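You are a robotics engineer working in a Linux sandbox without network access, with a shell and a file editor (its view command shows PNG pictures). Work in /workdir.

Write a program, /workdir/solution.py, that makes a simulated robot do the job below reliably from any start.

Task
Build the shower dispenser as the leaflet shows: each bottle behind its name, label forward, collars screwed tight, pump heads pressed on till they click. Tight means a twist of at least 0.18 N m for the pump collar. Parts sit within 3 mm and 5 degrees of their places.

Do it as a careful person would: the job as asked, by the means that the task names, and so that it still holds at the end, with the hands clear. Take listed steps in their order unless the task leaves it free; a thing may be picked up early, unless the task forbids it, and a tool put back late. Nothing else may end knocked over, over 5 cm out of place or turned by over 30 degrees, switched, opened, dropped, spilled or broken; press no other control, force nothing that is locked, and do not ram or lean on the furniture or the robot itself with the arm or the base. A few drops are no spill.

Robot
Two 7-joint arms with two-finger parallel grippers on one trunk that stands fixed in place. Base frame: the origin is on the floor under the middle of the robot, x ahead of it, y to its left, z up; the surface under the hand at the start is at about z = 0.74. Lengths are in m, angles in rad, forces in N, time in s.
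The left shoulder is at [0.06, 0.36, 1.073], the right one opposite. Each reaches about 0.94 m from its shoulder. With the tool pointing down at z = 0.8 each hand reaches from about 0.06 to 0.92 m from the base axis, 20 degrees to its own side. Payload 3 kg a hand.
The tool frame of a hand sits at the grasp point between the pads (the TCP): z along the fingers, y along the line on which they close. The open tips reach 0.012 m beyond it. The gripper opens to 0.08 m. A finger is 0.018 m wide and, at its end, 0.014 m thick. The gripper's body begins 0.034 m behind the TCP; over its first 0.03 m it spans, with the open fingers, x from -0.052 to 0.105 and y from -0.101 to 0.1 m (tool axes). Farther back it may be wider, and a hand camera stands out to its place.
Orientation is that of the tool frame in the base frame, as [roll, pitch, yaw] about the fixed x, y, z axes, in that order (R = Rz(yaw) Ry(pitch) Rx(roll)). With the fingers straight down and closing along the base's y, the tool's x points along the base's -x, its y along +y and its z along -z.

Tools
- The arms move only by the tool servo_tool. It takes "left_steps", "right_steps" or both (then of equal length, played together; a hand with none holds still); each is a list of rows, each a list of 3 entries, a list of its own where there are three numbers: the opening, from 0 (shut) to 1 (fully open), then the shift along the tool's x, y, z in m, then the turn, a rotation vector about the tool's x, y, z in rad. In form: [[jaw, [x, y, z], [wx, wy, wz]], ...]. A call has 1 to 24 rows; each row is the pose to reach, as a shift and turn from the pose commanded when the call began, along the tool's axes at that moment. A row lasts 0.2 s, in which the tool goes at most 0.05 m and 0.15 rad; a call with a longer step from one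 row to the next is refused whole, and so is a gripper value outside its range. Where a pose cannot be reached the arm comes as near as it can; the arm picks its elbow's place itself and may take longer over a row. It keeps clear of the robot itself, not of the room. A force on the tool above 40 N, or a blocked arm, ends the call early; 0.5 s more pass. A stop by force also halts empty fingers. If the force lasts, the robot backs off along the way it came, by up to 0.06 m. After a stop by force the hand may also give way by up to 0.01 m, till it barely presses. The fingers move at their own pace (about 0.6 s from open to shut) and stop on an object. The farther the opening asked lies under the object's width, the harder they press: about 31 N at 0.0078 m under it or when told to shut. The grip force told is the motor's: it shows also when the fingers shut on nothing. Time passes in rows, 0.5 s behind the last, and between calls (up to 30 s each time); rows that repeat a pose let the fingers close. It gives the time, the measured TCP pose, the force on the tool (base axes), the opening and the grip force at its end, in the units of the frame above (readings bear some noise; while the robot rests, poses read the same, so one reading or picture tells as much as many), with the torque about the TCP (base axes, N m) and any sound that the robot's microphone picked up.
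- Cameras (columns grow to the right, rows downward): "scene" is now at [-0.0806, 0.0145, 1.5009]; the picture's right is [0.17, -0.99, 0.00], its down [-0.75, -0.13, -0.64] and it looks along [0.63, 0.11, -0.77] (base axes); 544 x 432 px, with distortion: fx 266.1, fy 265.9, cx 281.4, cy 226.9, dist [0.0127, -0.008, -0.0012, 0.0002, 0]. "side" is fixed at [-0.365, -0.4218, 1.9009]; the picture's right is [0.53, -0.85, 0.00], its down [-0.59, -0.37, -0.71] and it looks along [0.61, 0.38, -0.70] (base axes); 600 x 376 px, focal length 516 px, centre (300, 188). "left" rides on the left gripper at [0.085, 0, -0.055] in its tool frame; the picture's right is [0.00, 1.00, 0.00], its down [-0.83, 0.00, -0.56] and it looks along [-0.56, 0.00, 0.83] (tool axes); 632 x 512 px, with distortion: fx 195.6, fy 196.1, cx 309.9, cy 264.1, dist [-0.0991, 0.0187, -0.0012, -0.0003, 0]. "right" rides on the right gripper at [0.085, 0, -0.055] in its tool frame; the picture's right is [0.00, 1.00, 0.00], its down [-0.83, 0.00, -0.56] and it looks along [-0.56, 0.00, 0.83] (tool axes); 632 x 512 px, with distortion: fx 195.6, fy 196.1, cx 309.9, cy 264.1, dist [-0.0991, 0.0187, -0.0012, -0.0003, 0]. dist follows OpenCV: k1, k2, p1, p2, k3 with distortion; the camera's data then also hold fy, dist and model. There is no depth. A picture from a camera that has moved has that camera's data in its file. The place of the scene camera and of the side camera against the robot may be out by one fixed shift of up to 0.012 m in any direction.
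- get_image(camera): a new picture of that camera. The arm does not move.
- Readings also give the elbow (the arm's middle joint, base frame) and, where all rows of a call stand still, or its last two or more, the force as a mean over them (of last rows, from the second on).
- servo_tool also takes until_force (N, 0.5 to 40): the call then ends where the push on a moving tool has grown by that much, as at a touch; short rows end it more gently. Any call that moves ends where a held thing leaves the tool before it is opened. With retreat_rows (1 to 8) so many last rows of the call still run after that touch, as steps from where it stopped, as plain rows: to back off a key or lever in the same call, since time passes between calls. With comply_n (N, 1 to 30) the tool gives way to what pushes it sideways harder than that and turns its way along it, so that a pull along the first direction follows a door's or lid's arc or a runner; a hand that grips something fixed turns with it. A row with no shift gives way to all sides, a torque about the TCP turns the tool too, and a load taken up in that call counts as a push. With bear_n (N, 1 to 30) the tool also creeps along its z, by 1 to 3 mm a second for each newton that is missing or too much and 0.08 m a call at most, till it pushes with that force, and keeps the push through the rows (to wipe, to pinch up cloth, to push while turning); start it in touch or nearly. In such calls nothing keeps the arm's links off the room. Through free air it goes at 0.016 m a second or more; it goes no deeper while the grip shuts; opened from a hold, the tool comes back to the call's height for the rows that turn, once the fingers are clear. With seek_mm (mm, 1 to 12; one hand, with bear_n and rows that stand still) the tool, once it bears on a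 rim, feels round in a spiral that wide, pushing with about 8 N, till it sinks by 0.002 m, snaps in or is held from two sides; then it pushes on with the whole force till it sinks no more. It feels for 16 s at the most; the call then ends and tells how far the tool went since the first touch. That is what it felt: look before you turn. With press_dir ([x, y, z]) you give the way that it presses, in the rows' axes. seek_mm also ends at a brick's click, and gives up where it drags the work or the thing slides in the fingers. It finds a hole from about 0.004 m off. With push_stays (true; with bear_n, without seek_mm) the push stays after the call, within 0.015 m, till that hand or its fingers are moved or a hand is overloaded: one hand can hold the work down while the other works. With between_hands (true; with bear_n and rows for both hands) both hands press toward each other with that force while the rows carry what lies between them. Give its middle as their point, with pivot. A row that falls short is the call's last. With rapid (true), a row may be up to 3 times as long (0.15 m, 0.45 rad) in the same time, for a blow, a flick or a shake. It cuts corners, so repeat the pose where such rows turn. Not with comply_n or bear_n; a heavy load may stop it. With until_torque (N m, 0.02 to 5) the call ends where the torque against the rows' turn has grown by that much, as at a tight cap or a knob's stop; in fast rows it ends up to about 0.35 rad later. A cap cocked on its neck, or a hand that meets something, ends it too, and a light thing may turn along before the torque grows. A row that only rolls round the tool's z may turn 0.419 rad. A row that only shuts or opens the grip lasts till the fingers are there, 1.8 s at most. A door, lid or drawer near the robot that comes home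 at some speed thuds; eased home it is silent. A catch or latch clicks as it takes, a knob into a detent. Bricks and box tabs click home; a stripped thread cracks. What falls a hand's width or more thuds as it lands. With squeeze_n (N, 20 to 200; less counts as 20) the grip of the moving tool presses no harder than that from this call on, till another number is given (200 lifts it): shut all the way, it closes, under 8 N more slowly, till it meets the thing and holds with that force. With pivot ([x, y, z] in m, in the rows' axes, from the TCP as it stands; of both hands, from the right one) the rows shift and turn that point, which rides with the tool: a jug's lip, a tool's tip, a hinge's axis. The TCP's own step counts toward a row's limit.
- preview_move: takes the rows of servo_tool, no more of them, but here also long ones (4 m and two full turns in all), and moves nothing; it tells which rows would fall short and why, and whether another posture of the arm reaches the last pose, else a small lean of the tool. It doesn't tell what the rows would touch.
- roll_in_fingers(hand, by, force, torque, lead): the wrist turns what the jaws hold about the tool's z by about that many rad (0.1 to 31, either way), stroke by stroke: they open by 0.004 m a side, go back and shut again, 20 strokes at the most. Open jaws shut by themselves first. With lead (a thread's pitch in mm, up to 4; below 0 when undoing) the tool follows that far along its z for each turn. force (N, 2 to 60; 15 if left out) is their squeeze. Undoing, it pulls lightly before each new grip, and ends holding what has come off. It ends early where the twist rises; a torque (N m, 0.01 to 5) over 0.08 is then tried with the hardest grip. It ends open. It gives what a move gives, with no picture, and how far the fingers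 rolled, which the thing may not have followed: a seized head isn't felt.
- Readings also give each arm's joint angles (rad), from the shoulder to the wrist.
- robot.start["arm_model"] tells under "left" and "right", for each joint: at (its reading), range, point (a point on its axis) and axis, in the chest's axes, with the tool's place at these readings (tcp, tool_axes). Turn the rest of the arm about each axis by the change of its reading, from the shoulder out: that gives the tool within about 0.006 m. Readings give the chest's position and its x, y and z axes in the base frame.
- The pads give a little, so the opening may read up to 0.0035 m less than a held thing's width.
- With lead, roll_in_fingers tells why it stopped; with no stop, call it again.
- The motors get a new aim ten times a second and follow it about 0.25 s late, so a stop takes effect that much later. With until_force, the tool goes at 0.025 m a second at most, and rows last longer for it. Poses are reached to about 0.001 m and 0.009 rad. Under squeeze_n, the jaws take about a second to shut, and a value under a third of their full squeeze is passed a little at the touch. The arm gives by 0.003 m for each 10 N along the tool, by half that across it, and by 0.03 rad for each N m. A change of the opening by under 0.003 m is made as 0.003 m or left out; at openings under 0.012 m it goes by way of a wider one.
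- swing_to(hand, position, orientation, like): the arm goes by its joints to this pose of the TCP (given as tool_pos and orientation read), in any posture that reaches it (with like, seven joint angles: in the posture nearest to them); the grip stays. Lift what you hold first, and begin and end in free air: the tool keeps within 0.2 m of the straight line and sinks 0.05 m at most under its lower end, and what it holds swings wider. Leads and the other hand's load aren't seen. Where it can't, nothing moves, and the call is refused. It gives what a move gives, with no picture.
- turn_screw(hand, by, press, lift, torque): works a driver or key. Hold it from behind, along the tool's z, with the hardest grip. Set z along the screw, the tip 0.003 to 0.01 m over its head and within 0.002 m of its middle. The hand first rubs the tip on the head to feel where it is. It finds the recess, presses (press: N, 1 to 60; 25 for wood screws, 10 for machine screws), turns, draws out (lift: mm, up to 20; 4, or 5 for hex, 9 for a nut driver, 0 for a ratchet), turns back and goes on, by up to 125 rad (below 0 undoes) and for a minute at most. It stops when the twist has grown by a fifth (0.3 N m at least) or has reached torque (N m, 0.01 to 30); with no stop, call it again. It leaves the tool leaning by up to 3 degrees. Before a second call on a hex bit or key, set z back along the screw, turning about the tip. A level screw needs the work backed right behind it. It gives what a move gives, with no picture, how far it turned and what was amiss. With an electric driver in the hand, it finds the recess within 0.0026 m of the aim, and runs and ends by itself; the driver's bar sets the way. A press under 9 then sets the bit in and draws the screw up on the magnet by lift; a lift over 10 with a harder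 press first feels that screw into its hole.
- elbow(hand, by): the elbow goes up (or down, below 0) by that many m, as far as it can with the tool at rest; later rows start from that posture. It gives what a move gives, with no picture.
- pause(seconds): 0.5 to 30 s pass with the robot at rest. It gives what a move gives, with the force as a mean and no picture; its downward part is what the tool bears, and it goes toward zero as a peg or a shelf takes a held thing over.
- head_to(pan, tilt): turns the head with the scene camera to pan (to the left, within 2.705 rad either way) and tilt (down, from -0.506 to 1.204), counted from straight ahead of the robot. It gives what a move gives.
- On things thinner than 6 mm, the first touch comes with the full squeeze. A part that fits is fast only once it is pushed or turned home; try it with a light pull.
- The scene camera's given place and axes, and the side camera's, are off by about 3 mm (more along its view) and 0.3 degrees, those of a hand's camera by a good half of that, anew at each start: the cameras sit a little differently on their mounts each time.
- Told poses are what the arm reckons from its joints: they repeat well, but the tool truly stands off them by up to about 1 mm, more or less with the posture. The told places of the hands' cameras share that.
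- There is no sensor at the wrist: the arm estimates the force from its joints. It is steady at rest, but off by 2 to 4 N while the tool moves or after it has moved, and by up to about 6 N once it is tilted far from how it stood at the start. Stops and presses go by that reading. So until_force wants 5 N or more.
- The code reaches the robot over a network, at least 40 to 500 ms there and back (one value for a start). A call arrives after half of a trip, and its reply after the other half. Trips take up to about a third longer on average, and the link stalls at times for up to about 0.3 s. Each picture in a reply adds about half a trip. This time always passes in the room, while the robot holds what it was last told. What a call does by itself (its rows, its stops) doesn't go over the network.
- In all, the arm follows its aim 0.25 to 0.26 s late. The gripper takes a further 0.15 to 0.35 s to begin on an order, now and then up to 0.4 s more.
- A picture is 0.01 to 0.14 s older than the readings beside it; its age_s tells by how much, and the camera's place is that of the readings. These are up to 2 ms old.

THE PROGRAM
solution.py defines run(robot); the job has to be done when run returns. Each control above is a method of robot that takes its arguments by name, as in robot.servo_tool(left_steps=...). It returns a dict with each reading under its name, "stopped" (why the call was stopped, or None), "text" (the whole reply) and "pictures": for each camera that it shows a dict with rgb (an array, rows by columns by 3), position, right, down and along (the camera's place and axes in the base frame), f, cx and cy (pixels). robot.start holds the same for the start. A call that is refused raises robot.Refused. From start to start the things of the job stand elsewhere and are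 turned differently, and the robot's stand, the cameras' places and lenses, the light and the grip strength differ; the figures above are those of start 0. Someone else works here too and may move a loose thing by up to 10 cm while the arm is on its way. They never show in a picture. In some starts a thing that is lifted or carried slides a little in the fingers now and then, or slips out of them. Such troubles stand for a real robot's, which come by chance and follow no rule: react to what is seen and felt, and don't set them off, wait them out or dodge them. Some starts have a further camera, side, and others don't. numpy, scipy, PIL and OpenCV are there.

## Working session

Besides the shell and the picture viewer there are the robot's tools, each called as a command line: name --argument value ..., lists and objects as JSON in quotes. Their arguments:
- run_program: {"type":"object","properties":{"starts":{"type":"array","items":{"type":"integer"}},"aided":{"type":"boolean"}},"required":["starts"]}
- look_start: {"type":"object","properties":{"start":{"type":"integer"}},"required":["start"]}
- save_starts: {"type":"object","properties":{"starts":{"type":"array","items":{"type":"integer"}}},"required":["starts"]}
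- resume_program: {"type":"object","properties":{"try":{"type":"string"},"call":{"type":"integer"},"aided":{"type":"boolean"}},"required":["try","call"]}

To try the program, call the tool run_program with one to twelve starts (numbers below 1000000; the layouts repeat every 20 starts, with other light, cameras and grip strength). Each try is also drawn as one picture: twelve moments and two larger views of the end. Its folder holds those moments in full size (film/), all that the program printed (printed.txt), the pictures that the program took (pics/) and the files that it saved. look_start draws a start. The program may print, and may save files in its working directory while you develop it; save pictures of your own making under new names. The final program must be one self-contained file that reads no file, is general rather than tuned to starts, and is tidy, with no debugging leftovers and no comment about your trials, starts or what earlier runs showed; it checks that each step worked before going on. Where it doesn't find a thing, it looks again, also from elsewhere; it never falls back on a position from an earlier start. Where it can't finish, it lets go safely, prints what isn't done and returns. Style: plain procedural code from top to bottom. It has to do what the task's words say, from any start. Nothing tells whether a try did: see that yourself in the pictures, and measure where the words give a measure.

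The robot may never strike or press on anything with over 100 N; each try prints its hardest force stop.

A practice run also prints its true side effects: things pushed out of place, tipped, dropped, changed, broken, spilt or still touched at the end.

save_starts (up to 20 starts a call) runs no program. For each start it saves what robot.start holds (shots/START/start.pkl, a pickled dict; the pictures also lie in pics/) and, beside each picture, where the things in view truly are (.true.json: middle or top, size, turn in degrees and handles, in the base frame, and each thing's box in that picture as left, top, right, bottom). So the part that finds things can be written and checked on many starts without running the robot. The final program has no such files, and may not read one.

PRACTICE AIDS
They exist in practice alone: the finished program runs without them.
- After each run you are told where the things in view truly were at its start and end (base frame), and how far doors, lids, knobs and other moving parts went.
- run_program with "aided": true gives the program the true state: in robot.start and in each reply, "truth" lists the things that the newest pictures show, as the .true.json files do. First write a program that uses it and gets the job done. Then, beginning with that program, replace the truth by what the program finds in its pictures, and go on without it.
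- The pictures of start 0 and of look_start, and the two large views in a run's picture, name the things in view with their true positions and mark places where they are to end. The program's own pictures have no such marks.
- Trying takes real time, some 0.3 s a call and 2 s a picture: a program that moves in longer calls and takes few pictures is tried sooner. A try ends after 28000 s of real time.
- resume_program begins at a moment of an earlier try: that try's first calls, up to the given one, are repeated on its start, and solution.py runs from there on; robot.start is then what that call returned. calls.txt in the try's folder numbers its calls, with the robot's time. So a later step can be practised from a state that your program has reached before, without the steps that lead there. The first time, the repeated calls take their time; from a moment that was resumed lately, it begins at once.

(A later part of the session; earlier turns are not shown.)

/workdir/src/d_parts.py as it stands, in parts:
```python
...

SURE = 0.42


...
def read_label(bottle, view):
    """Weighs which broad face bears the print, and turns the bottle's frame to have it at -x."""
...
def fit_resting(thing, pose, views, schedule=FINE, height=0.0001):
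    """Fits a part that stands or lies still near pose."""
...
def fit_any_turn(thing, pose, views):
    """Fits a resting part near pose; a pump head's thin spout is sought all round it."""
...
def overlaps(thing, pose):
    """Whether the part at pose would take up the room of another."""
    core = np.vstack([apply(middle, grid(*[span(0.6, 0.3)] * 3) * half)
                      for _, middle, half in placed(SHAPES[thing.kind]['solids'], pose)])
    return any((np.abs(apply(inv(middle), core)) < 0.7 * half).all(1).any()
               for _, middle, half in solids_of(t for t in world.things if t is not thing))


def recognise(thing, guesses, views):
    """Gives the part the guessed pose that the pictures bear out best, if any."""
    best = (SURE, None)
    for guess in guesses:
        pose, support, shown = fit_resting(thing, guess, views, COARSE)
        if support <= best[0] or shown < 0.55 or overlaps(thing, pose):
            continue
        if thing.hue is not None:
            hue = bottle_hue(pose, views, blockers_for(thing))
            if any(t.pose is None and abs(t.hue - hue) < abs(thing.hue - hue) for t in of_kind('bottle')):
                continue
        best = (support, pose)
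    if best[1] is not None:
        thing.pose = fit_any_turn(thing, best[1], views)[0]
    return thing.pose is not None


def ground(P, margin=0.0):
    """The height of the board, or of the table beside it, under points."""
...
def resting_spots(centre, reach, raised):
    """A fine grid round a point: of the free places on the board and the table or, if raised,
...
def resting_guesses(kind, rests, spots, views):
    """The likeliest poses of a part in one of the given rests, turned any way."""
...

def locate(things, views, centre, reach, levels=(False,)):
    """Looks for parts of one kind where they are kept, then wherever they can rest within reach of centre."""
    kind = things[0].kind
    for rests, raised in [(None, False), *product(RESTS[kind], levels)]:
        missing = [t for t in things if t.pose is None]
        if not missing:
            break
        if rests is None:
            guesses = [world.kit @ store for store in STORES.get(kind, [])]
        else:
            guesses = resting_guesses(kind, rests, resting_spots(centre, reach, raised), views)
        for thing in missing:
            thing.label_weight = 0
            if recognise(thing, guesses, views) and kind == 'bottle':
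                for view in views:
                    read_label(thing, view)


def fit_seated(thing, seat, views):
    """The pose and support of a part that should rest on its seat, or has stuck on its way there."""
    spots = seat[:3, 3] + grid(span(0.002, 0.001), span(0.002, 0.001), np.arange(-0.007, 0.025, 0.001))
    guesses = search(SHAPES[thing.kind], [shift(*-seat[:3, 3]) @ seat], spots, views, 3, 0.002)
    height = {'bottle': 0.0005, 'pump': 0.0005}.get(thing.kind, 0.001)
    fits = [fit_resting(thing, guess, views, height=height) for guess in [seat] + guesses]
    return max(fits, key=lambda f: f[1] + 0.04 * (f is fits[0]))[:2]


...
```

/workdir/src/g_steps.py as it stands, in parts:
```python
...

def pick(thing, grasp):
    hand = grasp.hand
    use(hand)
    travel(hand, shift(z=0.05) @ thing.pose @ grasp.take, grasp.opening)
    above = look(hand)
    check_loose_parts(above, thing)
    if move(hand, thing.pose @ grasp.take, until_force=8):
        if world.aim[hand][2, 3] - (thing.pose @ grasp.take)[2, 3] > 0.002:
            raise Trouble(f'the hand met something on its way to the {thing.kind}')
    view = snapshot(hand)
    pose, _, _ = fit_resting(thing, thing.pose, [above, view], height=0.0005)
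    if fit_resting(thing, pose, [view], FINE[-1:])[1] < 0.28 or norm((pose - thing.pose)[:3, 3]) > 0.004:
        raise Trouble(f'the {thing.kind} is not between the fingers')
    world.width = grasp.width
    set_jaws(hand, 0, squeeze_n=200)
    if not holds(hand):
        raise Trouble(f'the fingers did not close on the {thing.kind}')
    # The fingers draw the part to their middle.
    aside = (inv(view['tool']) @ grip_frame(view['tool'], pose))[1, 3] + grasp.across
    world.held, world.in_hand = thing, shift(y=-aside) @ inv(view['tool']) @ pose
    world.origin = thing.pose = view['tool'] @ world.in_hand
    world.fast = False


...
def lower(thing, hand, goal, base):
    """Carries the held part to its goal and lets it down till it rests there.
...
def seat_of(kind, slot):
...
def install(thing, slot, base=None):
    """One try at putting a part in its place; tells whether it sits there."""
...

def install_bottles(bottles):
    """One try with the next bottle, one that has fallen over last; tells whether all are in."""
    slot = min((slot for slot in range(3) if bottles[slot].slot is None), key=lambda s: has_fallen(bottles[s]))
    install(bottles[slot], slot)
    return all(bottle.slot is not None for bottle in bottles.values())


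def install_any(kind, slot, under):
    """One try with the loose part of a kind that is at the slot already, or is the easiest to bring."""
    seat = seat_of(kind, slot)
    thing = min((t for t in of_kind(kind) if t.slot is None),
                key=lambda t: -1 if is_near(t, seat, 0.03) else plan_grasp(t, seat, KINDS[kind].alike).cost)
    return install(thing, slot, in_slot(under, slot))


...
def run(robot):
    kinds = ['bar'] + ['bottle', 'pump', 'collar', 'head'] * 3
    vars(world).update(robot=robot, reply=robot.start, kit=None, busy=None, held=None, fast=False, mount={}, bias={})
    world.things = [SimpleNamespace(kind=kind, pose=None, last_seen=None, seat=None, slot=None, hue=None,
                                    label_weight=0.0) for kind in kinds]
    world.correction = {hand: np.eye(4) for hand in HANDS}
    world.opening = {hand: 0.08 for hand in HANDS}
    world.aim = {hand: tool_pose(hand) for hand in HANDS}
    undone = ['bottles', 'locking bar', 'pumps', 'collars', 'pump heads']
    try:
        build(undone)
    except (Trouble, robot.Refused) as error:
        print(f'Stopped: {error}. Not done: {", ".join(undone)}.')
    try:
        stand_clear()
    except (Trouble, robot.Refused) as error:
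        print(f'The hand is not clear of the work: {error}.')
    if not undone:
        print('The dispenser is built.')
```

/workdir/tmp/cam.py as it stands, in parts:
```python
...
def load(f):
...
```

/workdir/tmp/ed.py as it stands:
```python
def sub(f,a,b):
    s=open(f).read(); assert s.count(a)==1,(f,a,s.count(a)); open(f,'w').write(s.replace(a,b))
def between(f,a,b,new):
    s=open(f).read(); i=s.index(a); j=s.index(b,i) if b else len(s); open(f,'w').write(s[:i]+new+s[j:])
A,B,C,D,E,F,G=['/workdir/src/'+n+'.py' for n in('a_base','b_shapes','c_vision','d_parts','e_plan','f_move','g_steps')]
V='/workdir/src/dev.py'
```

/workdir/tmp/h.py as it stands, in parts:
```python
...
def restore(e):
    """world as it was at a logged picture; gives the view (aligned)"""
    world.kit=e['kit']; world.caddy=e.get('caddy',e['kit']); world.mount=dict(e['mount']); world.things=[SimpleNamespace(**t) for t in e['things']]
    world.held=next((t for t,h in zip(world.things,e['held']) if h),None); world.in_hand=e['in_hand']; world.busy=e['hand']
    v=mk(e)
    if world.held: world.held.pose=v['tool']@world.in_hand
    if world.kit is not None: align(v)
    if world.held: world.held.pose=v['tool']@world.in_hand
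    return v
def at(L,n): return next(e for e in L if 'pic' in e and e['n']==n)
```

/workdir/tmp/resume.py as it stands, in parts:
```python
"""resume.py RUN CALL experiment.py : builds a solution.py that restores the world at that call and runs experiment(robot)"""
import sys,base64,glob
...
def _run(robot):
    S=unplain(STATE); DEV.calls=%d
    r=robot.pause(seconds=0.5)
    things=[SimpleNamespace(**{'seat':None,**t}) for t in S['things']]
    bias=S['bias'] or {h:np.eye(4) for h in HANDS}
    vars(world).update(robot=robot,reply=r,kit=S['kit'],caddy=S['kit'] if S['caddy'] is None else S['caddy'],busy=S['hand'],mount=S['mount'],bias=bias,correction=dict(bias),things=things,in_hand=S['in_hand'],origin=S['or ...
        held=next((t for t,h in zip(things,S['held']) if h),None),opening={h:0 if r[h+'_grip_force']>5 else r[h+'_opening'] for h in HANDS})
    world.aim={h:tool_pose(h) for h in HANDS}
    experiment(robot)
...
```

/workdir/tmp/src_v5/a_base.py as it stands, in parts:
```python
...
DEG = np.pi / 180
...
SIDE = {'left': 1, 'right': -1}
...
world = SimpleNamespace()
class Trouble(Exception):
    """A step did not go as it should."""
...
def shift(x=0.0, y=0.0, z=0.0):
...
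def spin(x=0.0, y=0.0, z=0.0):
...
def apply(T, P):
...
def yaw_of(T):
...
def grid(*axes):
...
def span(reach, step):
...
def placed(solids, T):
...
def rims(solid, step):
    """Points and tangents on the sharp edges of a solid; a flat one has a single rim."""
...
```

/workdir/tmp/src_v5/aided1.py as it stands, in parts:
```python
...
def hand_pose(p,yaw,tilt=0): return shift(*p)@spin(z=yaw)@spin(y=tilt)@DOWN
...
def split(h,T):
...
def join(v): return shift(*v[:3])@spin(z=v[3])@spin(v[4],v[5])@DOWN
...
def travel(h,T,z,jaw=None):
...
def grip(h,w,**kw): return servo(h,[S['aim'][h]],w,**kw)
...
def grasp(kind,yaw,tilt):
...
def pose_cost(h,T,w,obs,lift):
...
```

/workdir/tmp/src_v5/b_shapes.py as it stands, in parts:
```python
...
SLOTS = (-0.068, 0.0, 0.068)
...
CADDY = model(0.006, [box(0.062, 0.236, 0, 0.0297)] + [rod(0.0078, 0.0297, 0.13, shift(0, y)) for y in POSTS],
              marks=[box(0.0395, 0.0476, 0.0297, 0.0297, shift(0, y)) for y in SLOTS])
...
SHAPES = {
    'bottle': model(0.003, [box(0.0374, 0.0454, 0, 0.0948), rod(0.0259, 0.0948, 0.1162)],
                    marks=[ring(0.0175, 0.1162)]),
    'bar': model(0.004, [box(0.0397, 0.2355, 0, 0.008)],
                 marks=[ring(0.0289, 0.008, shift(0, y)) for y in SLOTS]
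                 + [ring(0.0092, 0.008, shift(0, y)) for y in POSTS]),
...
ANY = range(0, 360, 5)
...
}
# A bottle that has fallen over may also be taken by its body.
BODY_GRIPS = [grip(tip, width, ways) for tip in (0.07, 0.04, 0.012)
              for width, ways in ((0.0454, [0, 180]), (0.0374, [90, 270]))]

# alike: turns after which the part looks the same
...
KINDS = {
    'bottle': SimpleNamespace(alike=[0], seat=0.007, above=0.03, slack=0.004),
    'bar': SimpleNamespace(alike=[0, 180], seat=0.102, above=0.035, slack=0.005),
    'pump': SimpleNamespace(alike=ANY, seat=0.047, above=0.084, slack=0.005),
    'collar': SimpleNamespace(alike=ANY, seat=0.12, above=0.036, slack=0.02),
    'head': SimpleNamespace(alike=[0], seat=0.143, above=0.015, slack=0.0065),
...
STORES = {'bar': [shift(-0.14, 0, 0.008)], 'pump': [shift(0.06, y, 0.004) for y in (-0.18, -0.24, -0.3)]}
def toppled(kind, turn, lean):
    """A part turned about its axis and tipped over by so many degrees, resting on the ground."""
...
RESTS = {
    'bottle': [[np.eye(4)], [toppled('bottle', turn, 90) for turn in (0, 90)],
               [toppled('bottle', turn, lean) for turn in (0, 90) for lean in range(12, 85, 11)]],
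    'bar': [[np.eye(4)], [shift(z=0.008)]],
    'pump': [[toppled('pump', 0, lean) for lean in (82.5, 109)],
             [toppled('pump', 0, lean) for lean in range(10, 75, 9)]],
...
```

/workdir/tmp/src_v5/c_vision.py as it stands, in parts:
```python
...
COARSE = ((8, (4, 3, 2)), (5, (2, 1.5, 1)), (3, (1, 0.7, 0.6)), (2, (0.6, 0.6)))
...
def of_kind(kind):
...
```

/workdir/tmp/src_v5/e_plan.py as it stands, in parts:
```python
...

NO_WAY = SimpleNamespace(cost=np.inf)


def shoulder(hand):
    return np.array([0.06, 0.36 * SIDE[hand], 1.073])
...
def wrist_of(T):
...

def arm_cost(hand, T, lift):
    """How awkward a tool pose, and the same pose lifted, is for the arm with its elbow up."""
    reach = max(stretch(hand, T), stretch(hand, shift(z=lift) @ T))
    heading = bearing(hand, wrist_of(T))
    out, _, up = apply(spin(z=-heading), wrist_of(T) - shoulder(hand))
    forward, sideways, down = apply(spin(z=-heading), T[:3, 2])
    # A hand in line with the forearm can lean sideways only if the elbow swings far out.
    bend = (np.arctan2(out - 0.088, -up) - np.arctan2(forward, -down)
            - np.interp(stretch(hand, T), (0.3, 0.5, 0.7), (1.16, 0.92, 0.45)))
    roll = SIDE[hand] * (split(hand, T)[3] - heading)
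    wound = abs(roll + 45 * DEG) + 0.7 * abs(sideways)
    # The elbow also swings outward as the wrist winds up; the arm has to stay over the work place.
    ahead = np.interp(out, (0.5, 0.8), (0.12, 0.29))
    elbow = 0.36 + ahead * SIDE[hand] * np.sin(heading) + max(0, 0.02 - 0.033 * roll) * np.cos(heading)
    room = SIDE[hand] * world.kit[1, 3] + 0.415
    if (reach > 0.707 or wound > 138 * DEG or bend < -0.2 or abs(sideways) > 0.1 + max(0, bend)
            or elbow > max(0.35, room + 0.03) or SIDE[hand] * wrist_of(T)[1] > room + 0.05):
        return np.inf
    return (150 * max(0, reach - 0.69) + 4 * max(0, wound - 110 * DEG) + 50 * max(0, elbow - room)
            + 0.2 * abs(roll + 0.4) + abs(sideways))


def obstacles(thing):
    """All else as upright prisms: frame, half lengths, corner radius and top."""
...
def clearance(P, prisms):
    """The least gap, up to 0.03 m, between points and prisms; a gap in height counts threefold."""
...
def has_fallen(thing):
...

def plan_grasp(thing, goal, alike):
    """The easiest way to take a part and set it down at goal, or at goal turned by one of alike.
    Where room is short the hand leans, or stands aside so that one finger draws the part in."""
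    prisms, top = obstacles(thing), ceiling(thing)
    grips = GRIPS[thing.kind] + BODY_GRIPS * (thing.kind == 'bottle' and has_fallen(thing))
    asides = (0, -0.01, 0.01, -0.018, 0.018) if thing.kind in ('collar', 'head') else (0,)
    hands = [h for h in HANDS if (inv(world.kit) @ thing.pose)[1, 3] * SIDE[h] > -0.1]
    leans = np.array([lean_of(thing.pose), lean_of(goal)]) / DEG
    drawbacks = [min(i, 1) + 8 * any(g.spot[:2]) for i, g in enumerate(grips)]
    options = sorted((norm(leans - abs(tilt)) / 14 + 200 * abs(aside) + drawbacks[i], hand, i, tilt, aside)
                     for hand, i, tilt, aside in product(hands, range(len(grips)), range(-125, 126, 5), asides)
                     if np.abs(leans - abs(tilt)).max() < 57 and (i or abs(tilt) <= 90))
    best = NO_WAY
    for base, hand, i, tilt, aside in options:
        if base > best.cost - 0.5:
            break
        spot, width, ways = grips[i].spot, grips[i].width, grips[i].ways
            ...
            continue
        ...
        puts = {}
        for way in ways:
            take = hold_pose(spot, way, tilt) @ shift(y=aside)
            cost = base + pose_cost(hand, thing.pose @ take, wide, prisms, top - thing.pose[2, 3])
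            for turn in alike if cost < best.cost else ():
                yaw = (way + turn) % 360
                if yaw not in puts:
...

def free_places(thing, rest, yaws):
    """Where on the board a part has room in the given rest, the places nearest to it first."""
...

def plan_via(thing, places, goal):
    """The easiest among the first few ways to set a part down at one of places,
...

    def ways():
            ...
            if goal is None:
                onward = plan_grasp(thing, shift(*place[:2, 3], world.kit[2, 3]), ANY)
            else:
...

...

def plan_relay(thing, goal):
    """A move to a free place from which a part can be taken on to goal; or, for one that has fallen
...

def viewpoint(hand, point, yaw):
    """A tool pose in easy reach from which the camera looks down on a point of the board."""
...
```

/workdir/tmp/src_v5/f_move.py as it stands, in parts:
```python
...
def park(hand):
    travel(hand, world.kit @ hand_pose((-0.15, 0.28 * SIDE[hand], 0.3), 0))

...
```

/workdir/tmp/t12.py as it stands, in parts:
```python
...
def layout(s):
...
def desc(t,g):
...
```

View /workdir/tmp/m.png

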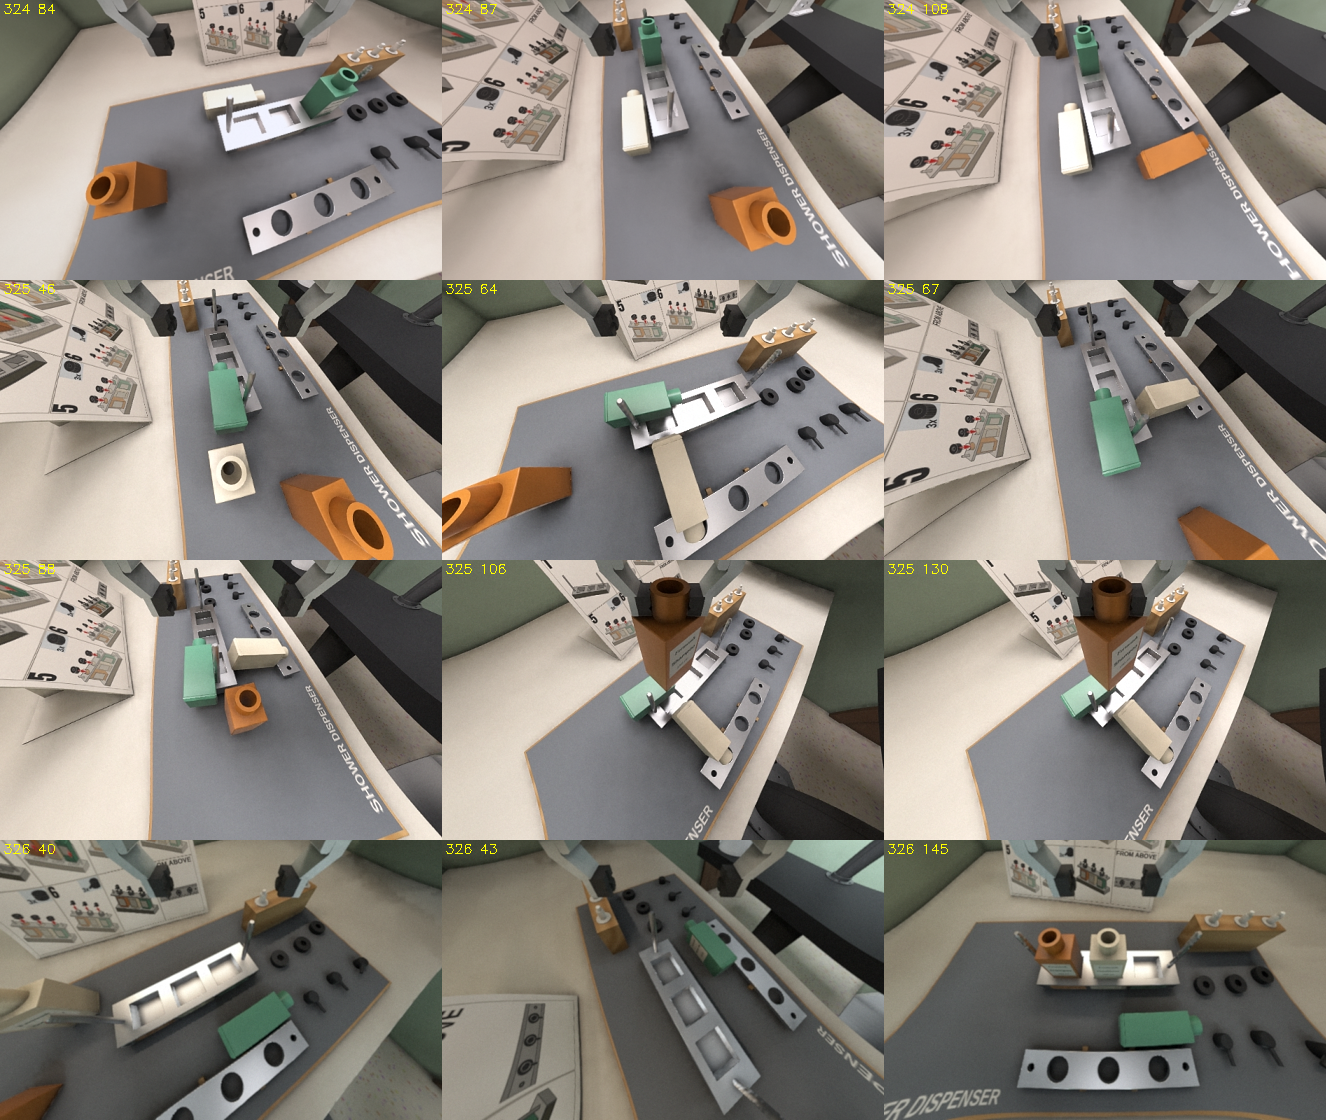

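```bash
cd /workdir/tmp && cat > t41.py <<'E'
from h import *
for d in sorted(glob.glob('/workdir/runs/'+sys.argv[1])):
    run=d.split('/')[-1]; L=load(run); P=[e for e in L if 'pic' in e]
    R=[e for e in P if 'look_round' in e['tag']]
    for a,b in zip(R[::2],R[1::2]):
        views=[restore(a),restore(b)]
        miss=[t for t in world.things if t.pose is None]
        if not miss or miss[0].kind!='bottle': continue
        th=miss[0]; point=th.last_seen
        tr=[np.array(e['centre']) for e in b['truth'] if 'bottle' in e['name']]
        out=[]
        for rests in RESTS['bottle'][:2]:
            for raised in (False,True):
                best=(0,)
                for g in resting_guesses('bottle',rests,resting_spots(point,.17,raised),views):
                    pose,s,sh=fit_resting(th,g,views,COARSE)
                    c=apply(pose,np.array([0,0,.055]))
                    if sh>.55 and not overlaps(th,pose) and min(norm(c-t) for t in tr)>.012: best=max(best,(round(s,2),int((c[2]-world.kit[2,3])*1000)))
                out.append(' '.join(map(str,best)))
        print(run,a['n'],out,flush=True)
E
python3 t41.py '037_*' > o1.txt & python3 t41.py '038_*' > o2.txt; wait; cat o1.txt o2.txt; cat t30.py | head -40
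```

```text
037_start320 65 ['0.34 54', '0.31 68', '0.28 24', '0.4 54']
037_start321 61 ['0.2 54', '0.33 76', '0.46 17', '0.42 33']
037_start322 41 ['0.28 43', '0.31 84', '0.31 10', '0.31 31']
037_start323 41 ['0.21 55', '0.28 68', '0.15 23', '0.57 52']
037_start324 61 ['0.26 55', '0.21 84', '0.51 18', '0.35 33']
037_start325 46 ['0.22 43', '0.25 68', '0.53 22', '0.4 45']
037_start326 40 ['0.22 55', '0.26 76', '0.24 18', '0.41 39']
037_start327 44 ['0.24 54', '0.31 68', '0.2 17', '0.38 34']
038_start320 65 ['0.3 55', '0.35 68', '0.28 19', '0.3 36']
038_start320 110 ['0.19 54', '0.17 68', '0.17 15', '0.32 32']
038_start321 61 ['0.27 54', '0.36 76', '0.51 17', '0.41 33']
038_start323 40 ['0.27 54', '0.24 68', '0.28 22', '0.21 48']
038_start323 85 ['0.18 55', '0.32 76', '0.27 17', '0.36 45']
038_start323 106 ['0.22 54', '0.18 68', '0.16 26', '0.38 35']
038_start323 128 ['0.23 54', '0.37 84', '0.47 17', '0.26 44']
038_start324 39 ['0.19 55', '0.32 76', '0.21 22', '0.39 35']
038_start324 84 ['0.19 55', '0.24 84', '0.5 22', '0.42 33']
038_start324 105 ['0.18 55', '0.19 68', '0.54 22', '0.34 33']
038_start325 43 ['0.24 42', '0.27 68', '0.45 21', '0.41 53']
038_start325 64 ['0.25 54', '0.35 68', '0.41 23', '0.33 50']
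038_start325 85 ['0.28 54', '0.29 84', '0.35 28', '0.28 44']
038_start326 40 ['0.25 54', '0.28 76', '0.59 22', '0.45 40']
038_start326 60 ['0.22 54', '0.26 68', '0.27 14', '0.34 34']
038_start326 105 ['0.25 54', '0.34 84', '0.19 18', '0.38 34']
from t12 import *
kind=sys.argv[1]; N=int(sys.argv[2]); rng=np.random.default_rng(int(sys.argv[3]))
if len(sys.argv)>4: exec(sys.argv[4])
def seat(t,slot,k=None):
    t.pose=world.kit@shift(0,SLOTS[slot],KINDS[t.kind].seat-(.006 if t.kind=='collar' else 0)); t.slot=slot
def stage(kind):
    if kind=='bottle': return
    for i,n in enumerate(('gel','cond','sham')): seat([t for t in world.things if n in t.name][0],i)
    if kind=='bar': return
    seat(of_kind('bar')[0],1)
    for k in('pump','collar','head'):
        if k==kind: return
        for i,t in enumerate(of_kind(k)): seat(t,i)
def free(t,pose):
    P=apply(pose,np.vstack([rims(s,.002)[:,:3] for s in SHAPES[t.kind]['solids']]))
    return clearance(P,obstacles(t))>.005
bad=0;rel=0;n=0
for i in range(N):
    s=i%20; layout(s); 
    t=of_kind(kind)[rng.integers(len(of_kind(kind)))]
    stage(kind)
    for _ in range(300):
        a,r=rng.uniform(0,6.28),rng.uniform(.045,.1)
        pose=shift(r*np.cos(a),r*np.sin(a))@t.pose@spin(z=rng.uniform(-.5,.5))
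        if kind=='bar' and (inv(world.kit)@pose)[0,3]>-.1: pose[2,3]=.7517
        if kind!='bar': pose[2,3]=ground(pose[None,:3,3])[0]
        if pose[2,3]>.75 and free(t,pose) and (kind=='bar' or np.ptp(ground(apply(pose,SHAPES[kind]['edges'][:,:3]*.7)))==0): break
    else: continue
    t.pose=pose; R=inv(world.kit)@pose; out=[]; n+=1
    try:
        for slot in ((0,1,2) if kind=='bottle' else (1,) if kind=='bar' else (2,1,0)):
            u=[x for x in world.things if ('gel','cond','sham')[slot] in x.name][0] if kind=='bottle' else easiest(kind,slot)
            goal=seat_of(kind,slot); g=plan_grasp(u,goal,KINDS[kind].alike)
            if g is NO_WAY: rel+=1; out.append('RELAY:'+desc(u,plan_relay(u,goal)))
            else: out.append(desc(u,g))
            seat(u,slot)
    except Trouble as e:
        bad+=1; print(s,(R[:3,3]*1000).round(),round(yaw_of(R)/DEG),*out,e,u is t,flush=True)
print(kind,'n',n,'bad',bad,'relays',rel)
```

```bash
cd /workdir/tmp && python3 - <<'E'
from ed import *
between(D,"def locate(things, views","def fit_seated(",'''def guess_rounds(kind, views, centre, reach, thorough):
    """Ever more guesses at a part's pose, the likeliest first, each time with the support that settles it."""
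    guesses = [world.kit @ store for store in STORES.get(kind, [])]
    yield guesses, SURE
    for rests, raised in product(RESTS[kind], sorted({False, thorough})):
        guesses += resting_guesses(kind, rests, resting_spots(centre, reach, raised), views)
        yield guesses, PLAIN if thorough else SURE
    yield guesses, SURE


def locate(things, views, centre, reach, thorough=False):
    """Looks for parts of one kind where they are kept, then on the ground within reach of centre;
    if thorough, also on top of other things."""
    for guesses, least in guess_rounds(things[0].kind, views, centre, reach, thorough):
        for thing in things:
            if thing.pose is None:
                recognise(thing, guesses, views, least)
        if all(thing.pose is not None for thing in things):
            return


''')
sub(D,"SURE = 0.42\n","# Shares of a part's edges that the pictures bear out: enough to believe in it, and to look no further.\nSURE, PLAIN = 0.42, 0.55\n")
sub(D,'''def recognise(thing, guesses, views):
    """Gives the part the guessed pose that the pictures bear out best, if any."""
    best = (SURE, None)
''','''def recognise(thing, guesses, views, least):
    """Gives the part the guessed pose that the pictures bear out best, if any has the least support."""
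    thing.label_weight = 0
    best = (least, None)
''')
sub(D,'''        thing.pose = fit_any_turn(thing, best[1], views)[0]
    return thing.pose is not None
''','''        thing.pose = fit_any_turn(thing, best[1], views)[0]
        for view in views if thing.kind == 'bottle' else ():
            read_label(thing, view)
''')
sub(D,'''    """Whether the part at pose would take up the room of another."""''','''    """Whether the part at pose would take up the room of another, or of the caddy."""''')
sub(D,'''    return any((np.abs(apply(inv(middle), core)) < 0.7 * half).all(1).any()
               for _, middle, half in solids_of(t for t in world.things if t is not thing))
''','''    others = solids_of(t for t in world.things if t is not thing) + placed(CADDY['solids'], world.caddy)
    return any((np.abs(apply(inv(middle), core)) < 0.7 * half).all(1).any() for _, middle, half in others)
''')
sub(B,"for lean in range(12, 85, 11)]],","for lean in (*range(12, 85, 11), 101, 112)]],")
sub(B,'''# A bottle that has fallen over may also be taken by its body.
BODY_GRIPS = [grip(tip, width, ways) for tip in (0.07, 0.04, 0.012)
              for width, ways in ((0.0454, [0, 180]), (0.0374, [90, 270]))]
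''','''# A bottle that has fallen over may also be taken by its body, if need be by its upper edges alone.
BODY_GRIPS = [grip(tip, width, [way + turn for turn in (0, 180, -10, 10, 170, 190)[:6 if ahead else 2]], ahead=ahead)
              for ahead in (0, -0.017, 0.017) for tip in (0.07, 0.04, 0.012)
              for width, way in ((0.0454, 0), (0.0374, 90))]
''')
sub(E,"def plan_grasp(thing, goal, alike):","def plan_grasp(thing, goal, alike, limit=np.inf):")
sub(E,"        if base > best.cost - 0.5:","        if base > min(best.cost - 0.5, limit):")
sub(E,"onward = plan_grasp(thing, shift(*place[:2, 3], world.kit[2, 3]), ANY)","onward = plan_grasp(thing, shift(*place[:2, 3], world.kit[2, 3]), ANY, 12)")
E
cat t12.py; python3 - <<'E'
from h import *
L=load('038_start326'); restore(at(L,145))
for t in world.things: t.tried=[]
th=[t for t in of_kind('bottle') if t.slot is None][0]
t0=time.time(); g=plan_relay(th,seat_of('bottle',0)); print(time.time()-t0,g.hand,g.cost)
T=th.pose@g.take
print(apply(inv(world.kit),wrist_of(T)),T[:3,:3])
for e in L:
    if e.get('n') in(137,138) and 'r' in e: print({k:v for k,v in e['r'].items() if 'pos' in k or 'ori' in k or 'elbow' in k or 'reach' in k})
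E
```

```text
from h import *
import json
def layout(s):
    tj=json.load(open(glob.glob(f'/workdir/shots/{s}/pics/*scene.true.json')[0])); al={}
    for f in glob.glob(f'/workdir/shots/{s}/pics/*.true.json'):
        tj=json.load(open(f)); tj=tj if isinstance(tj,list) else tj[[k for k in tj if isinstance(tj[k],list)][0]]
        for t in tj:
            if 'foot_top_z' in t: al[t['name'],tuple(t['centre'])]=t
    T=true_things(al.values())
    for t in T: t.slot=None; t.hue=None; t.last_seen=None
    world.things=T; C=of_kind('bar')[0].pose; world.kit=world.caddy=shift(C[0,3]+.14,C[1,3],.752); world.busy='left'; world.held=None
def desc(t,g):
    if np.isinf(g.cost): return 'NONE'
    return '%s%.0f'%(g.hand[0],g.cost)+('t%.0f'%(lean_of(g.take@DOWN)/DEG) if lean_of(g.take@DOWN)>.01 else '')+('a' if abs(grip_frame(g.take,np.eye(4))[:3,1]@g.take[:3,3])>.002 else '')
def easiest(k,slot): return min((t for t in of_kind(k) if t.slot is None),key=lambda t:plan_grasp(t,seat_of(k,slot),KINDS[k].alike).cost)
if __name__=='__main__':
  for s in range(20):
    layout(s); out=[]; t0=time.time()
    def do(t,slot):
        goal=world.kit@shift(0,SLOTS[slot],KINDS[t.kind].seat); g=plan_grasp(t,goal,KINDS[t.kind].alike); world.busy=getattr(g,'hand','right'); out.append(desc(t,g) if np.isfinite(g.cost) else 'RELAY:'+desc(t,plan_relay(t,goal))); t.pose=goal; t.slot=slot
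    for i,n in enumerate(('gel','cond','sham')): do([t for t in world.things if n in t.name][0],i)
    do(of_kind('bar')[0],1)
    for k in('pump','collar','head'):
        out.append('|')
        for slot in(2,1,0):
            do(easiest(k,slot),slot)
            if k=='head': h,T=plan_press(in_slot(k,slot).pose[:3,3]+[0,0,.034]); out[-1]+='/'+h[0]; world.busy=h
            if k=='collar':
                h,lo,hi=plan_strokes(in_slot(k,slot)); world.busy=h; out[-1]+='/%s%.0f'%(h[0],(hi-lo)/DEG); in_slot(k,slot).pose[2,3]-=.006
    print(s,world.kit[:2,3],*out,'%.0fs'%(time.time()-t0),flush=True)
15.305129528045654 left 8.226374768592837
[-0.06 -0.24  0.2 ] [[ 0.09  0.99 -0.14]
 [ 0.83  0.01  0.56]
 [ 0.56 -0.17 -0.81]]
{'left_tool_pos': [0.5652, 0.0219, 0.9196], 'left_orientation': [-3.051, -0.302, 1.925], 'left_elbow': [0.2788, 0.2739, 1.299], 'right_tool_pos': [0.461, -0.2304, 1.0527], 'right_orientation': [3.14, -0.002, -3.133], 'right_elbow': [0.0161, -0.3309, 1.395], 'chest position': [0.0001, 0.0003, 1.0729]}
{'left_tool_pos': [0.539, -0.0366, 0.9206], 'left_orientation': [-2.985, -0.475, 1.66], 'left_elbow': [0.37, 0.2921, 1.1519], 'left hand out of reach, approached as far as the arm can': 'row 4 (row 4: the arm would meet the other arm; short by 0.009 m and 0.035 rad)', 'right_tool_pos': [0.461, -0.2311, 1.0526], 'right_orientation': [3.14, -0.002, -3.133], 'right_elbow': [0.0161, -0.3309, 1.395], 'chest position': [-0.0001, -0.0001, 1.0729]}
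```

```bash
cd /workdir/tmp && python3 - <<'E'
from ed import *
sub(E,'''def arm_cost(hand, T, lift):''','''def parking_spot(side):
    return apply(world.kit, np.array([-0.15, 0.28 * side, 0.3]))


def arm_cost(hand, T, lift):''')
sub(E,'''            or elbow > max(0.35, room + 0.03) or SIDE[hand] * wrist_of(T)[1] > room + 0.05):''','''            or elbow > max(0.35, room + 0.03) or SIDE[hand] * wrist_of(T)[1] > room + 0.05
            or norm((wrist_of(T) - parking_spot(-SIDE[hand]))[:2]) < 0.19):''')
sub(F,"travel(hand, world.kit @ hand_pose((-0.15, 0.28 * SIDE[hand], 0.3), 0))","travel(hand, hand_pose(parking_spot(SIDE[hand]), yaw_of(world.kit)))")
sub(E,'''            cost = base + pose_cost(hand, thing.pose @ take, wide, prisms, top - thing.pose[2, 3])
''','''            cost = base + pose_cost(hand, thing.pose @ take, wide, prisms, top - thing.pose[2, 3])
            cost += 3 * (sum(np.abs(take - earlier).max() < 0.2 for earlier in thing.tried) // 2)
''')
sub(E,'''    Where room is short the hand leans, or stands aside so that one finger draws the part in."""''','''    Where room is short the hand leans, or stands aside so that one finger draws the part in.
    A way that has been tried twice counts as harder."""''')
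sub(G,'''    pick(thing, grasp)
    goal = lower(''','''    thing.tried.append(grasp.take)
    pick(thing, grasp)
    goal = lower(''')
sub(G,"label_weight=0.0) for kind in kinds]","label_weight=0.0, tried=[]) for kind in kinds]")
between(G,"def install_bottles(bottles):","def install_any(",'''def urgency(bottle):
    """A bottle that has dropped on or beside the caddy goes first; one that lies elsewhere waits for more room."""
    x, y, _ = apply(inv(world.caddy) @ bottle.pose, np.array([0, 0, 0.055]))
    return 1 if abs(x) < 0.11 and abs(y) < 0.13 else -has_fallen(bottle)


def install_bottles(bottles):
    """One try with the next bottle; tells whether all are in."""
    slot = max((slot for slot in range(3) if bottles[slot].slot is None), key=lambda s: urgency(bottles[s]))
    install(bottles[slot], slot)
    return all(bottle.slot is not None for bottle in bottles.values())


''')
sub('t12.py',"t.last_seen=None","t.last_seen=None; t.tried=[]")
sub('h.py',"SimpleNamespace(**t) for t in e['things']","SimpleNamespace(**{**t,'tried':[]}) for t in e['things']")
sub('resume.py',"{'seat':None,**t}","{'seat':None,**t,'tried':[]}")
E
cat > t42.py <<'E'
from t12 import *
N=int(sys.argv[1]); rng=np.random.default_rng(int(sys.argv[2]))
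only=eval(sys.argv[3]) if len(sys.argv)>3 else None
def seat(t,slot): t.pose=world.kit@shift(0,SLOTS[slot],KINDS[t.kind].seat); t.slot=slot
PTS=grid(span(.0187,.00935),span(.0227,.00567),np.linspace(0,.0948,20)); PTS=np.vstack([PTS,rims(SHAPES['bottle']['solids'][1],.003)[:,:3]])
bad=0
for i in range(N):
    s=i%20; layout(s); B=[[t for t in world.things if n in t.name][0] for n in('gel','cond','sham')]
    k=rng.integers(3); t=B[k]
    for j in range(k): seat(B[j],j)
    f=0 if rng.uniform()<.5 else rng.uniform()
    p=t.pose[:3,3]*(1-f)+f*seat_of('bottle',k)[:3,3]
    for _ in range(3000):
        a,r=rng.uniform(0,6.28),rng.uniform(.03,.1)
        pose=shift(p[0]+r*np.cos(a),p[1]+r*np.sin(a),.752)@spin(z=a+rng.normal(0,.7))@toppled('bottle',90*rng.integers(4),90)
        if ground(apply(pose,np.array([[0,0,.05]])),-.005)[0]>.75 and clearance(apply(pose,PTS),obstacles(t))>0.0005: break
    else: continue
    if only and i not in only: continue
    t.pose=pose; R=inv(world.kit)@pose; out=[]; t0=time.time()
    try:
        for _ in range(8):
            left=[j for j in range(3) if B[j].slot is None]
            if not left: break
            j=max(left,key=lambda j:urgency(B[j])); u=B[j]; goal=seat_of('bottle',j)
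            g=NO_WAY if has_fallen(u) else plan_grasp(u,goal,[0])
            if g is NO_WAY: g=plan_relay(u,goal); out.append('R'+desc(u,g)); u.pose=g.goal
            else: out.append(desc(u,g)); seat(u,j)
        else: raise Trouble('loop')
    except Trouble as e: bad+=1; out.append('BAD '+str(e))
    print(i,'kit',world.kit[:2,3],'k',k,'f%.1f'%f,(apply(R,np.array([0,0,.055]))*1000).round(),'neck',round(np.arctan2(R[1,2],R[0,2])/DEG),*out,'%.0fs'%(time.time()-t0),flush=True)
print('bad',bad)
E
timeout 570 python3 t42.py 40 1 > o1.txt & timeout 570 python3 t42.py 40 2 > o2.txt; wait; cat o1.txt o2.txt
```

```text
0 kit [0.56 0.1 ] k 1 f0.1 [100. 137.  19.] neck -1 l0 Rl6t90 Rl6t40 l0 21s
1 kit [0.61 0.15] k 0 f0.0 [ 22. 301.  23.] neck 151 l0 l0 Rl7t90 Rl7t50 l1 24s
2 kit [0.76 0.05] k 2 f0.0 [-40. 200.  19.] neck -38 Rl8t90 Rl7t45 l1 22s
3 kit [0.71 0.  ] k 0 f0.7 [81. 18. 23.] neck 74 BAD there is no way to take the bottle 24s
4 kit [0.76 0.  ] k 1 f0.6 [92. 98. 23.] neck -27 Rl27t100 l1 Rl8t40 l2t10 41s
5 kit [0.61 0.05] k 0 f0.0 [ 68. 299.  19.] neck 26 l1 l0 Rl16t55 l0 11s
6 kit [0.61 0.05] k 2 f0.5 [-26. 184.  23.] neck 110 Rl6t90 Rl7t55 l1 23s
7 kit [0.66 0.  ] k 2 f0.3 [-12. 272.  23.] neck 108 Rl7t90 Rl8t50 l1 25s
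8 kit [0.66 0.  ] k 2 f0.0 [-132.  260.   19.] neck 141 Rl8t90 Rl7t40 l0 23s
9 kit [ 0.56 -0.05] k 1 f0.0 [ 81. 266.  23.] neck 112 l0 Rl10t90 Rl10t50 l1 26s
10 kit [0.66 0.15] k 2 f0.0 [-77. 287.  19.] neck 154 Rl7t90 Rl7t55 l0 27s
11 kit [0.66 0.1 ] k 0 f0.0 [ 94. 270.  19.] neck 44 l0 l0 Rl17t55 l0 10s
12 kit [0.61 0.05] k 0 f0.4 [ 12. 240.  23.] neck 70 l0 l0 Rl8t55 l1 6s
13 kit [0.71 0.05] k 2 f0.0 [ -9. 202.  23.] neck -143 Rl8t90 Rl6t50 l0 19s
14 kit [0.61 0.05] k 0 f0.5 [  9. 186.  19.] neck 103 l0 l2 Rl7t90 Rl7t55 l0 26s
15 kit [0.66 0.05] k 1 f0.5 [ 80. 164.  19.] neck 44 l0 Rl16t55 l0 12s
16 kit [0.71 0.1 ] k 2 f0.0 [-50. 202.  19.] neck -107 Rl8t90 Rl6t50 l1 26s
17 kit [0.61 0.  ] k 0 f0.0 [114. 211.  19.] neck -46 l0 l0 Rl9t90 Rl7t40 l0 33s
18 kit [ 0.61 -0.05] k 0 f0.0 [ 72. 336.  23.] neck 31 l0 l0 Rl9t85 Rl7t55 l0 30s
19 kit [0.61 0.15] k 2 f0.6 [ -3. 197.  23.] neck 43 Rl8t35 l1 8s
20 kit [0.56 0.1 ] k 2 f0.0 [ 61. 251.  23.] neck 33 Rl16t50 l0 12s
21 kit [0.61 0.15] k 0 f0.8 [ 81. -13.  19.] neck 98 Rl18t55 l1 l0 l0 15s
22 kit [0.76 0.05] k 0 f0.0 [102. 225.  19.] neck -81 l1t5 l0 Rl13t105 Rl9t45 l2t10 57s
23 kit [0.71 0.  ] k 0 f0.2 [ 84. 237.  19.] neck -47 l0 l0 Rl8t90 Rl8t50 l1t5 41s
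0 kit [0.56 0.1 ] k 2 f0.0 [-12. 205.  23.] neck 5 Rl6t55 l0 6s
1 kit [0.61 0.15] k 2 f0.0 [  6. 267.  19.] neck -2 Rl7t50 l1 8s
2 kit [0.76 0.05] k 0 f0.0 [  2. 337.  19.] neck 174 l1t5 l0 Rl17t55 l2t10 24s
3 kit [0.71 0.  ] k 0 f0.7 [75. 16. 23.] neck -93 BAD there is no way to take the bottle 25s
4 kit [0.76 0.  ] k 2 f0.0 [-27. 327.  19.] neck 116 Rl18t55 l1 10s
5 kit [0.61 0.05] k 1 f0.4 [-57. 147.  19.] neck -130 l0 Rl10t105 Rl7t40 l1 23s
6 kit [0.61 0.05] k 2 f0.0 [-59. 181.  19.] neck -120 Rl8t90 Rl7t40 l1 20s
7 kit [0.66 0.  ] k 0 f0.0 [126. 294.  23.] neck -43 l0 l0 Rl8t90 Rl6t35 l1 27s
8 kit [0.66 0.  ] k 2 f0.4 [ 46. 168.  23.] neck 1 Rl18t55 l0 11s
9 kit [ 0.56 -0.05] k 1 f0.0 [ 80. 218.  19.] neck 55 l0 Rl9t85 Rl8t55 l1 24s
10 kit [0.66 0.15] k 0 f0.1 [ 27. 345.  19.] neck 142 l1 l0 Rl7t90 Rl7t55 l1 24s
11 kit [0.66 0.1 ] k 0 f0.0 [ -3. 286.  23.] neck 134 l0 l0 Rl7t90 Rl6t55 l0 23s
12 kit [0.61 0.05] k 2 f0.0 [-70. 246.  23.] neck 171 Rl7t90 Rl7t55 l1 20s
13 kit [0.71 0.05] k 2 f0.0 [-63. 319.  19.] neck 98 Rl16t55 l1 8s
14 kit [0.61 0.05] k 2 f0.1 [-29. 303.  23.] neck 57 Rl8t55 l0 5s
15 kit [0.66 0.05] k 2 f0.0 [-114.  271.   19.] neck 179 Rl7t90 Rl7t55 l1 19s
16 kit [0.71 0.1 ] k 2 f0.1 [ 34. 229.  23.] neck 22 Rl17t55 l0 9s
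17 kit [0.61 0.  ] k 0 f0.4 [-45. 180.  23.] neck -167 l0 l0 Rl8t90 Rl8t55 l1 22s
18 kit [ 0.61 -0.05] k 2 f0.4 [ 65. 201.  19.] neck 44 Rl17t55 l1 13s
19 kit [0.61 0.15] k 2 f0.0 [-88. 235.  19.] neck -79 Rl8t40 l0 10s
20 kit [0.56 0.1 ] k 0 f0.7 [91. 29. 23.] neck -99 Rl8t55 l0 l0 l0 19s
21 kit [0.61 0.15] k 2 f0.0 [-43. 309.  23.] neck 120 Rl15t55 l0 10s
22 kit [0.76 0.05] k 1 f0.2 [ 62. 185.  23.] neck 26 l0 Rl8t90 Rl7t45 l0 26s
23 kit [0.71 0.  ] k 2 f0.0 [-55. 192.  23.] neck -90 Rl8t90 Rl7t35 l1 26s
24 kit [0.76 0.  ] k 0 f0.0 [ 44. 243.  19.] neck -30 l1t5 l1 Rl8t90 Rl9t50 l2t15 68s
25 kit [0.61 0.05] k 0 f0.0 [ 13. 273.  19.] neck 136 l1 l0 Rl7t90 Rl7t55 l0 26s
26 kit [0.61 0.05] k 1 f0.0 [113. 171.  23.] neck -23 l1 Rl7t90 Rl8t50 l1 22s
27 kit [0.66 0.  ] k 2 f0.0 [ 52. 257.  19.] neck 34 Rl17t55 l1 12s
28 kit [0.66 0.  ] k 0 f0.0 [ 12. 339.  23.] neck -150 l0 l0 Rl7t90 Rl8t50 l1 29s
```

```bash
cd /workdir/tmp && python3 - <<'E'
from ed import *
between(E,"def plan_via(","def viewpoint(",'''def plan_via(thing, places, goal, limit):
    """The easiest among the first few ways to set a part down at one of places,
    from where it can be taken on to goal or, with none given, be stood up."""
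    start, alike = thing.pose, KINDS[thing.kind].alike

    def ways():
        for place in places:
            thing.pose = place
            if goal is None:
                onward = plan_grasp(thing, shift(*place[:2, 3], world.kit[2, 3]), ANY, FAIR)
            else:
                onward = plan_grasp(thing, goal, alike)
            thing.pose = start
            grasp = NO_WAY if onward is NO_WAY else plan_grasp(thing, place, alike, limit)
            if grasp is not NO_WAY:
                grasp.cost += onward.cost
                yield grasp

    return min(islice(ways(), 25), key=lambda grasp: grasp.cost, default=NO_WAY)


def plan_relay(thing, goal):
    """A move to a free place from which a part can be taken on to goal; or, for one that has fallen
    over, to where it lies better."""
    if plan_grasp(thing, thing.pose, [0]) is NO_WAY:
        raise Trouble(f'there is no room to take the {thing.kind}')
    yaws = yaw_of(goal) + span(160 * DEG, 40 * DEG)
    if thing.kind in STORES:
        places = [world.kit @ store for store in STORES[thing.kind] if not overlaps(thing, world.kit @ store)]
    else:
        places = list(islice(free_places(thing, np.eye(4), [0] if thing.kind == 'collar' else yaws), 90))
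    routes = [(places, goal)]
    if has_fallen(thing):
        turn = 90 * round(np.arctan2(thing.pose[2, 1], -thing.pose[2, 0]) / (90 * DEG))
        rest = toppled(thing.kind, turn, 90 if thing.kind == 'bottle' else 82.5)
        routes.append((list(free_places(thing, rest, yaws)), None if thing.kind == 'bottle' else goal))
    for limit, route in product((FAIR, np.inf), routes):
        grasp = plan_via(thing, *route, limit)
        if grasp is not NO_WAY:
            return grasp
    raise Trouble(f'there is no way to take the {thing.kind}')


''')
sub(E,"NO_WAY = SimpleNamespace(cost=np.inf)\n","NO_WAY = SimpleNamespace(cost=np.inf)\n# Grips that cost more than this are a last resort.\nFAIR = 8.9\n")
E
cat > t43.py <<'E'
from t12 import *
import collections
layout(3); t=[t for t in world.things if 'gel' in t.name][0]
for x,y,a in ((.081,.018,74),(.075,.016,-93)):
    t.pose=world.kit@shift(x,y,0)@spin(z=a*DEG)@toppled('bottle',90,90)
    g=plan_grasp(t,t.pose,[0]); print(desc(t,g),(t.pose@g.take)[:3,:3].round(2),g.take[:3,3])
    P=list(free_places(t,toppled('bottle',90,90),span(160*DEG,40*DEG)))
    print(len(P),collections.Counter(round((apply(inv(world.kit)@p,np.array([0,0,.055])))[1],2) for p in P))
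E
python3 t43.py
```

```text
l11t90 [[ 0.28  0.96  0.08]
 [ 0.96 -0.27 -0.02]
 [ 0.    0.09 -1.  ]] [0.   0.   0.11]
13 Counter({np.float64(0.3): 6, np.float64(0.2): 5, np.float64(0.25): 2})
l20t100 [[ 0.05  1.   -0.01]
 [ 0.98 -0.05 -0.17]
 [-0.17 -0.   -0.98]] [0.   0.02 0.05]
13 Counter({np.float64(0.3): 6, np.float64(0.2): 5, np.float64(0.25): 2})
```

```bash
cd /workdir/tmp && cat >> t43.py <<'E'
    for p in P:
        R=inv(world.kit)@p; g=plan_grasp(t,p,[0]); s=t.pose; t.pose=p; o=plan_grasp(t,shift(*p[:2,3],.752),ANY,FAIR); t.pose=s
        print('  ',(apply(R,np.array([0,0,.055]))*1000).round(),round(np.arctan2(R[1,2],R[0,2])/DEG),desc(t,g),desc(t,o))
E
python3 t43.py
```

```text
l11t90 [[ 0.28  0.96  0.08]
 [ 0.96 -0.27 -0.02]
 [ 0.    0.09 -1.  ]] [0.   0.   0.11]
13 Counter({np.float64(0.3): 6, np.float64(0.2): 5, np.float64(0.25): 2})
   [-105.  200.   23.] -80 NONE NONE
   [-105.  200.   23.] -40 NONE NONE
   [-105.  200.   23.] 120 NONE NONE
   [-150.  200.   23.] -80 NONE NONE
   [-150.  200.   23.] 80 l16t105 NONE
   [ 30. 300.  23.] 160 NONE NONE
   [-15. 300.  23.] 160 NONE NONE
   [-150.  250.   23.] -80 NONE NONE
   [-150.  250.   23.] 80 NONE NONE
   [-60. 300.  23.] -160 NONE NONE
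   [-105.  300.   23.] -160 l7t90 NONE
   [-105.  300.   23.] 0 NONE NONE
   [-105.  300.   23.] 40 NONE l8t35
l20t100 [[ 0.05  1.   -0.01]
 [ 0.98 -0.05 -0.17]
 [-0.17 -0.   -0.98]] [0.   0.02 0.05]
13 Counter({np.float64(0.3): 6, np.float64(0.2): 5, np.float64(0.25): 2})
   [-105.  200.   23.] -80 NONE NONE
   [-105.  200.   23.] -40 NONE NONE
   [-105.  200.   23.] 120 NONE NONE
   [ 30. 300.  23.] 160 NONE NONE
   [-15. 300.  23.] 160 NONE NONE
   [-150.  200.   23.] -80 NONE NONE
   [-150.  200.   23.] 80 NONE NONE
   [-60. 300.  23.] -160 NONE NONE
   [-150.  250.   23.] -80 l20t105 NONE
   [-150.  250.   23.] 80 NONE NONE
   [-105.  300.   23.] -160 NONE NONE
   [-105.  300.   23.] 0 l16t100 NONE
   [-105.  300.   23.] 40 NONE l8t35
```

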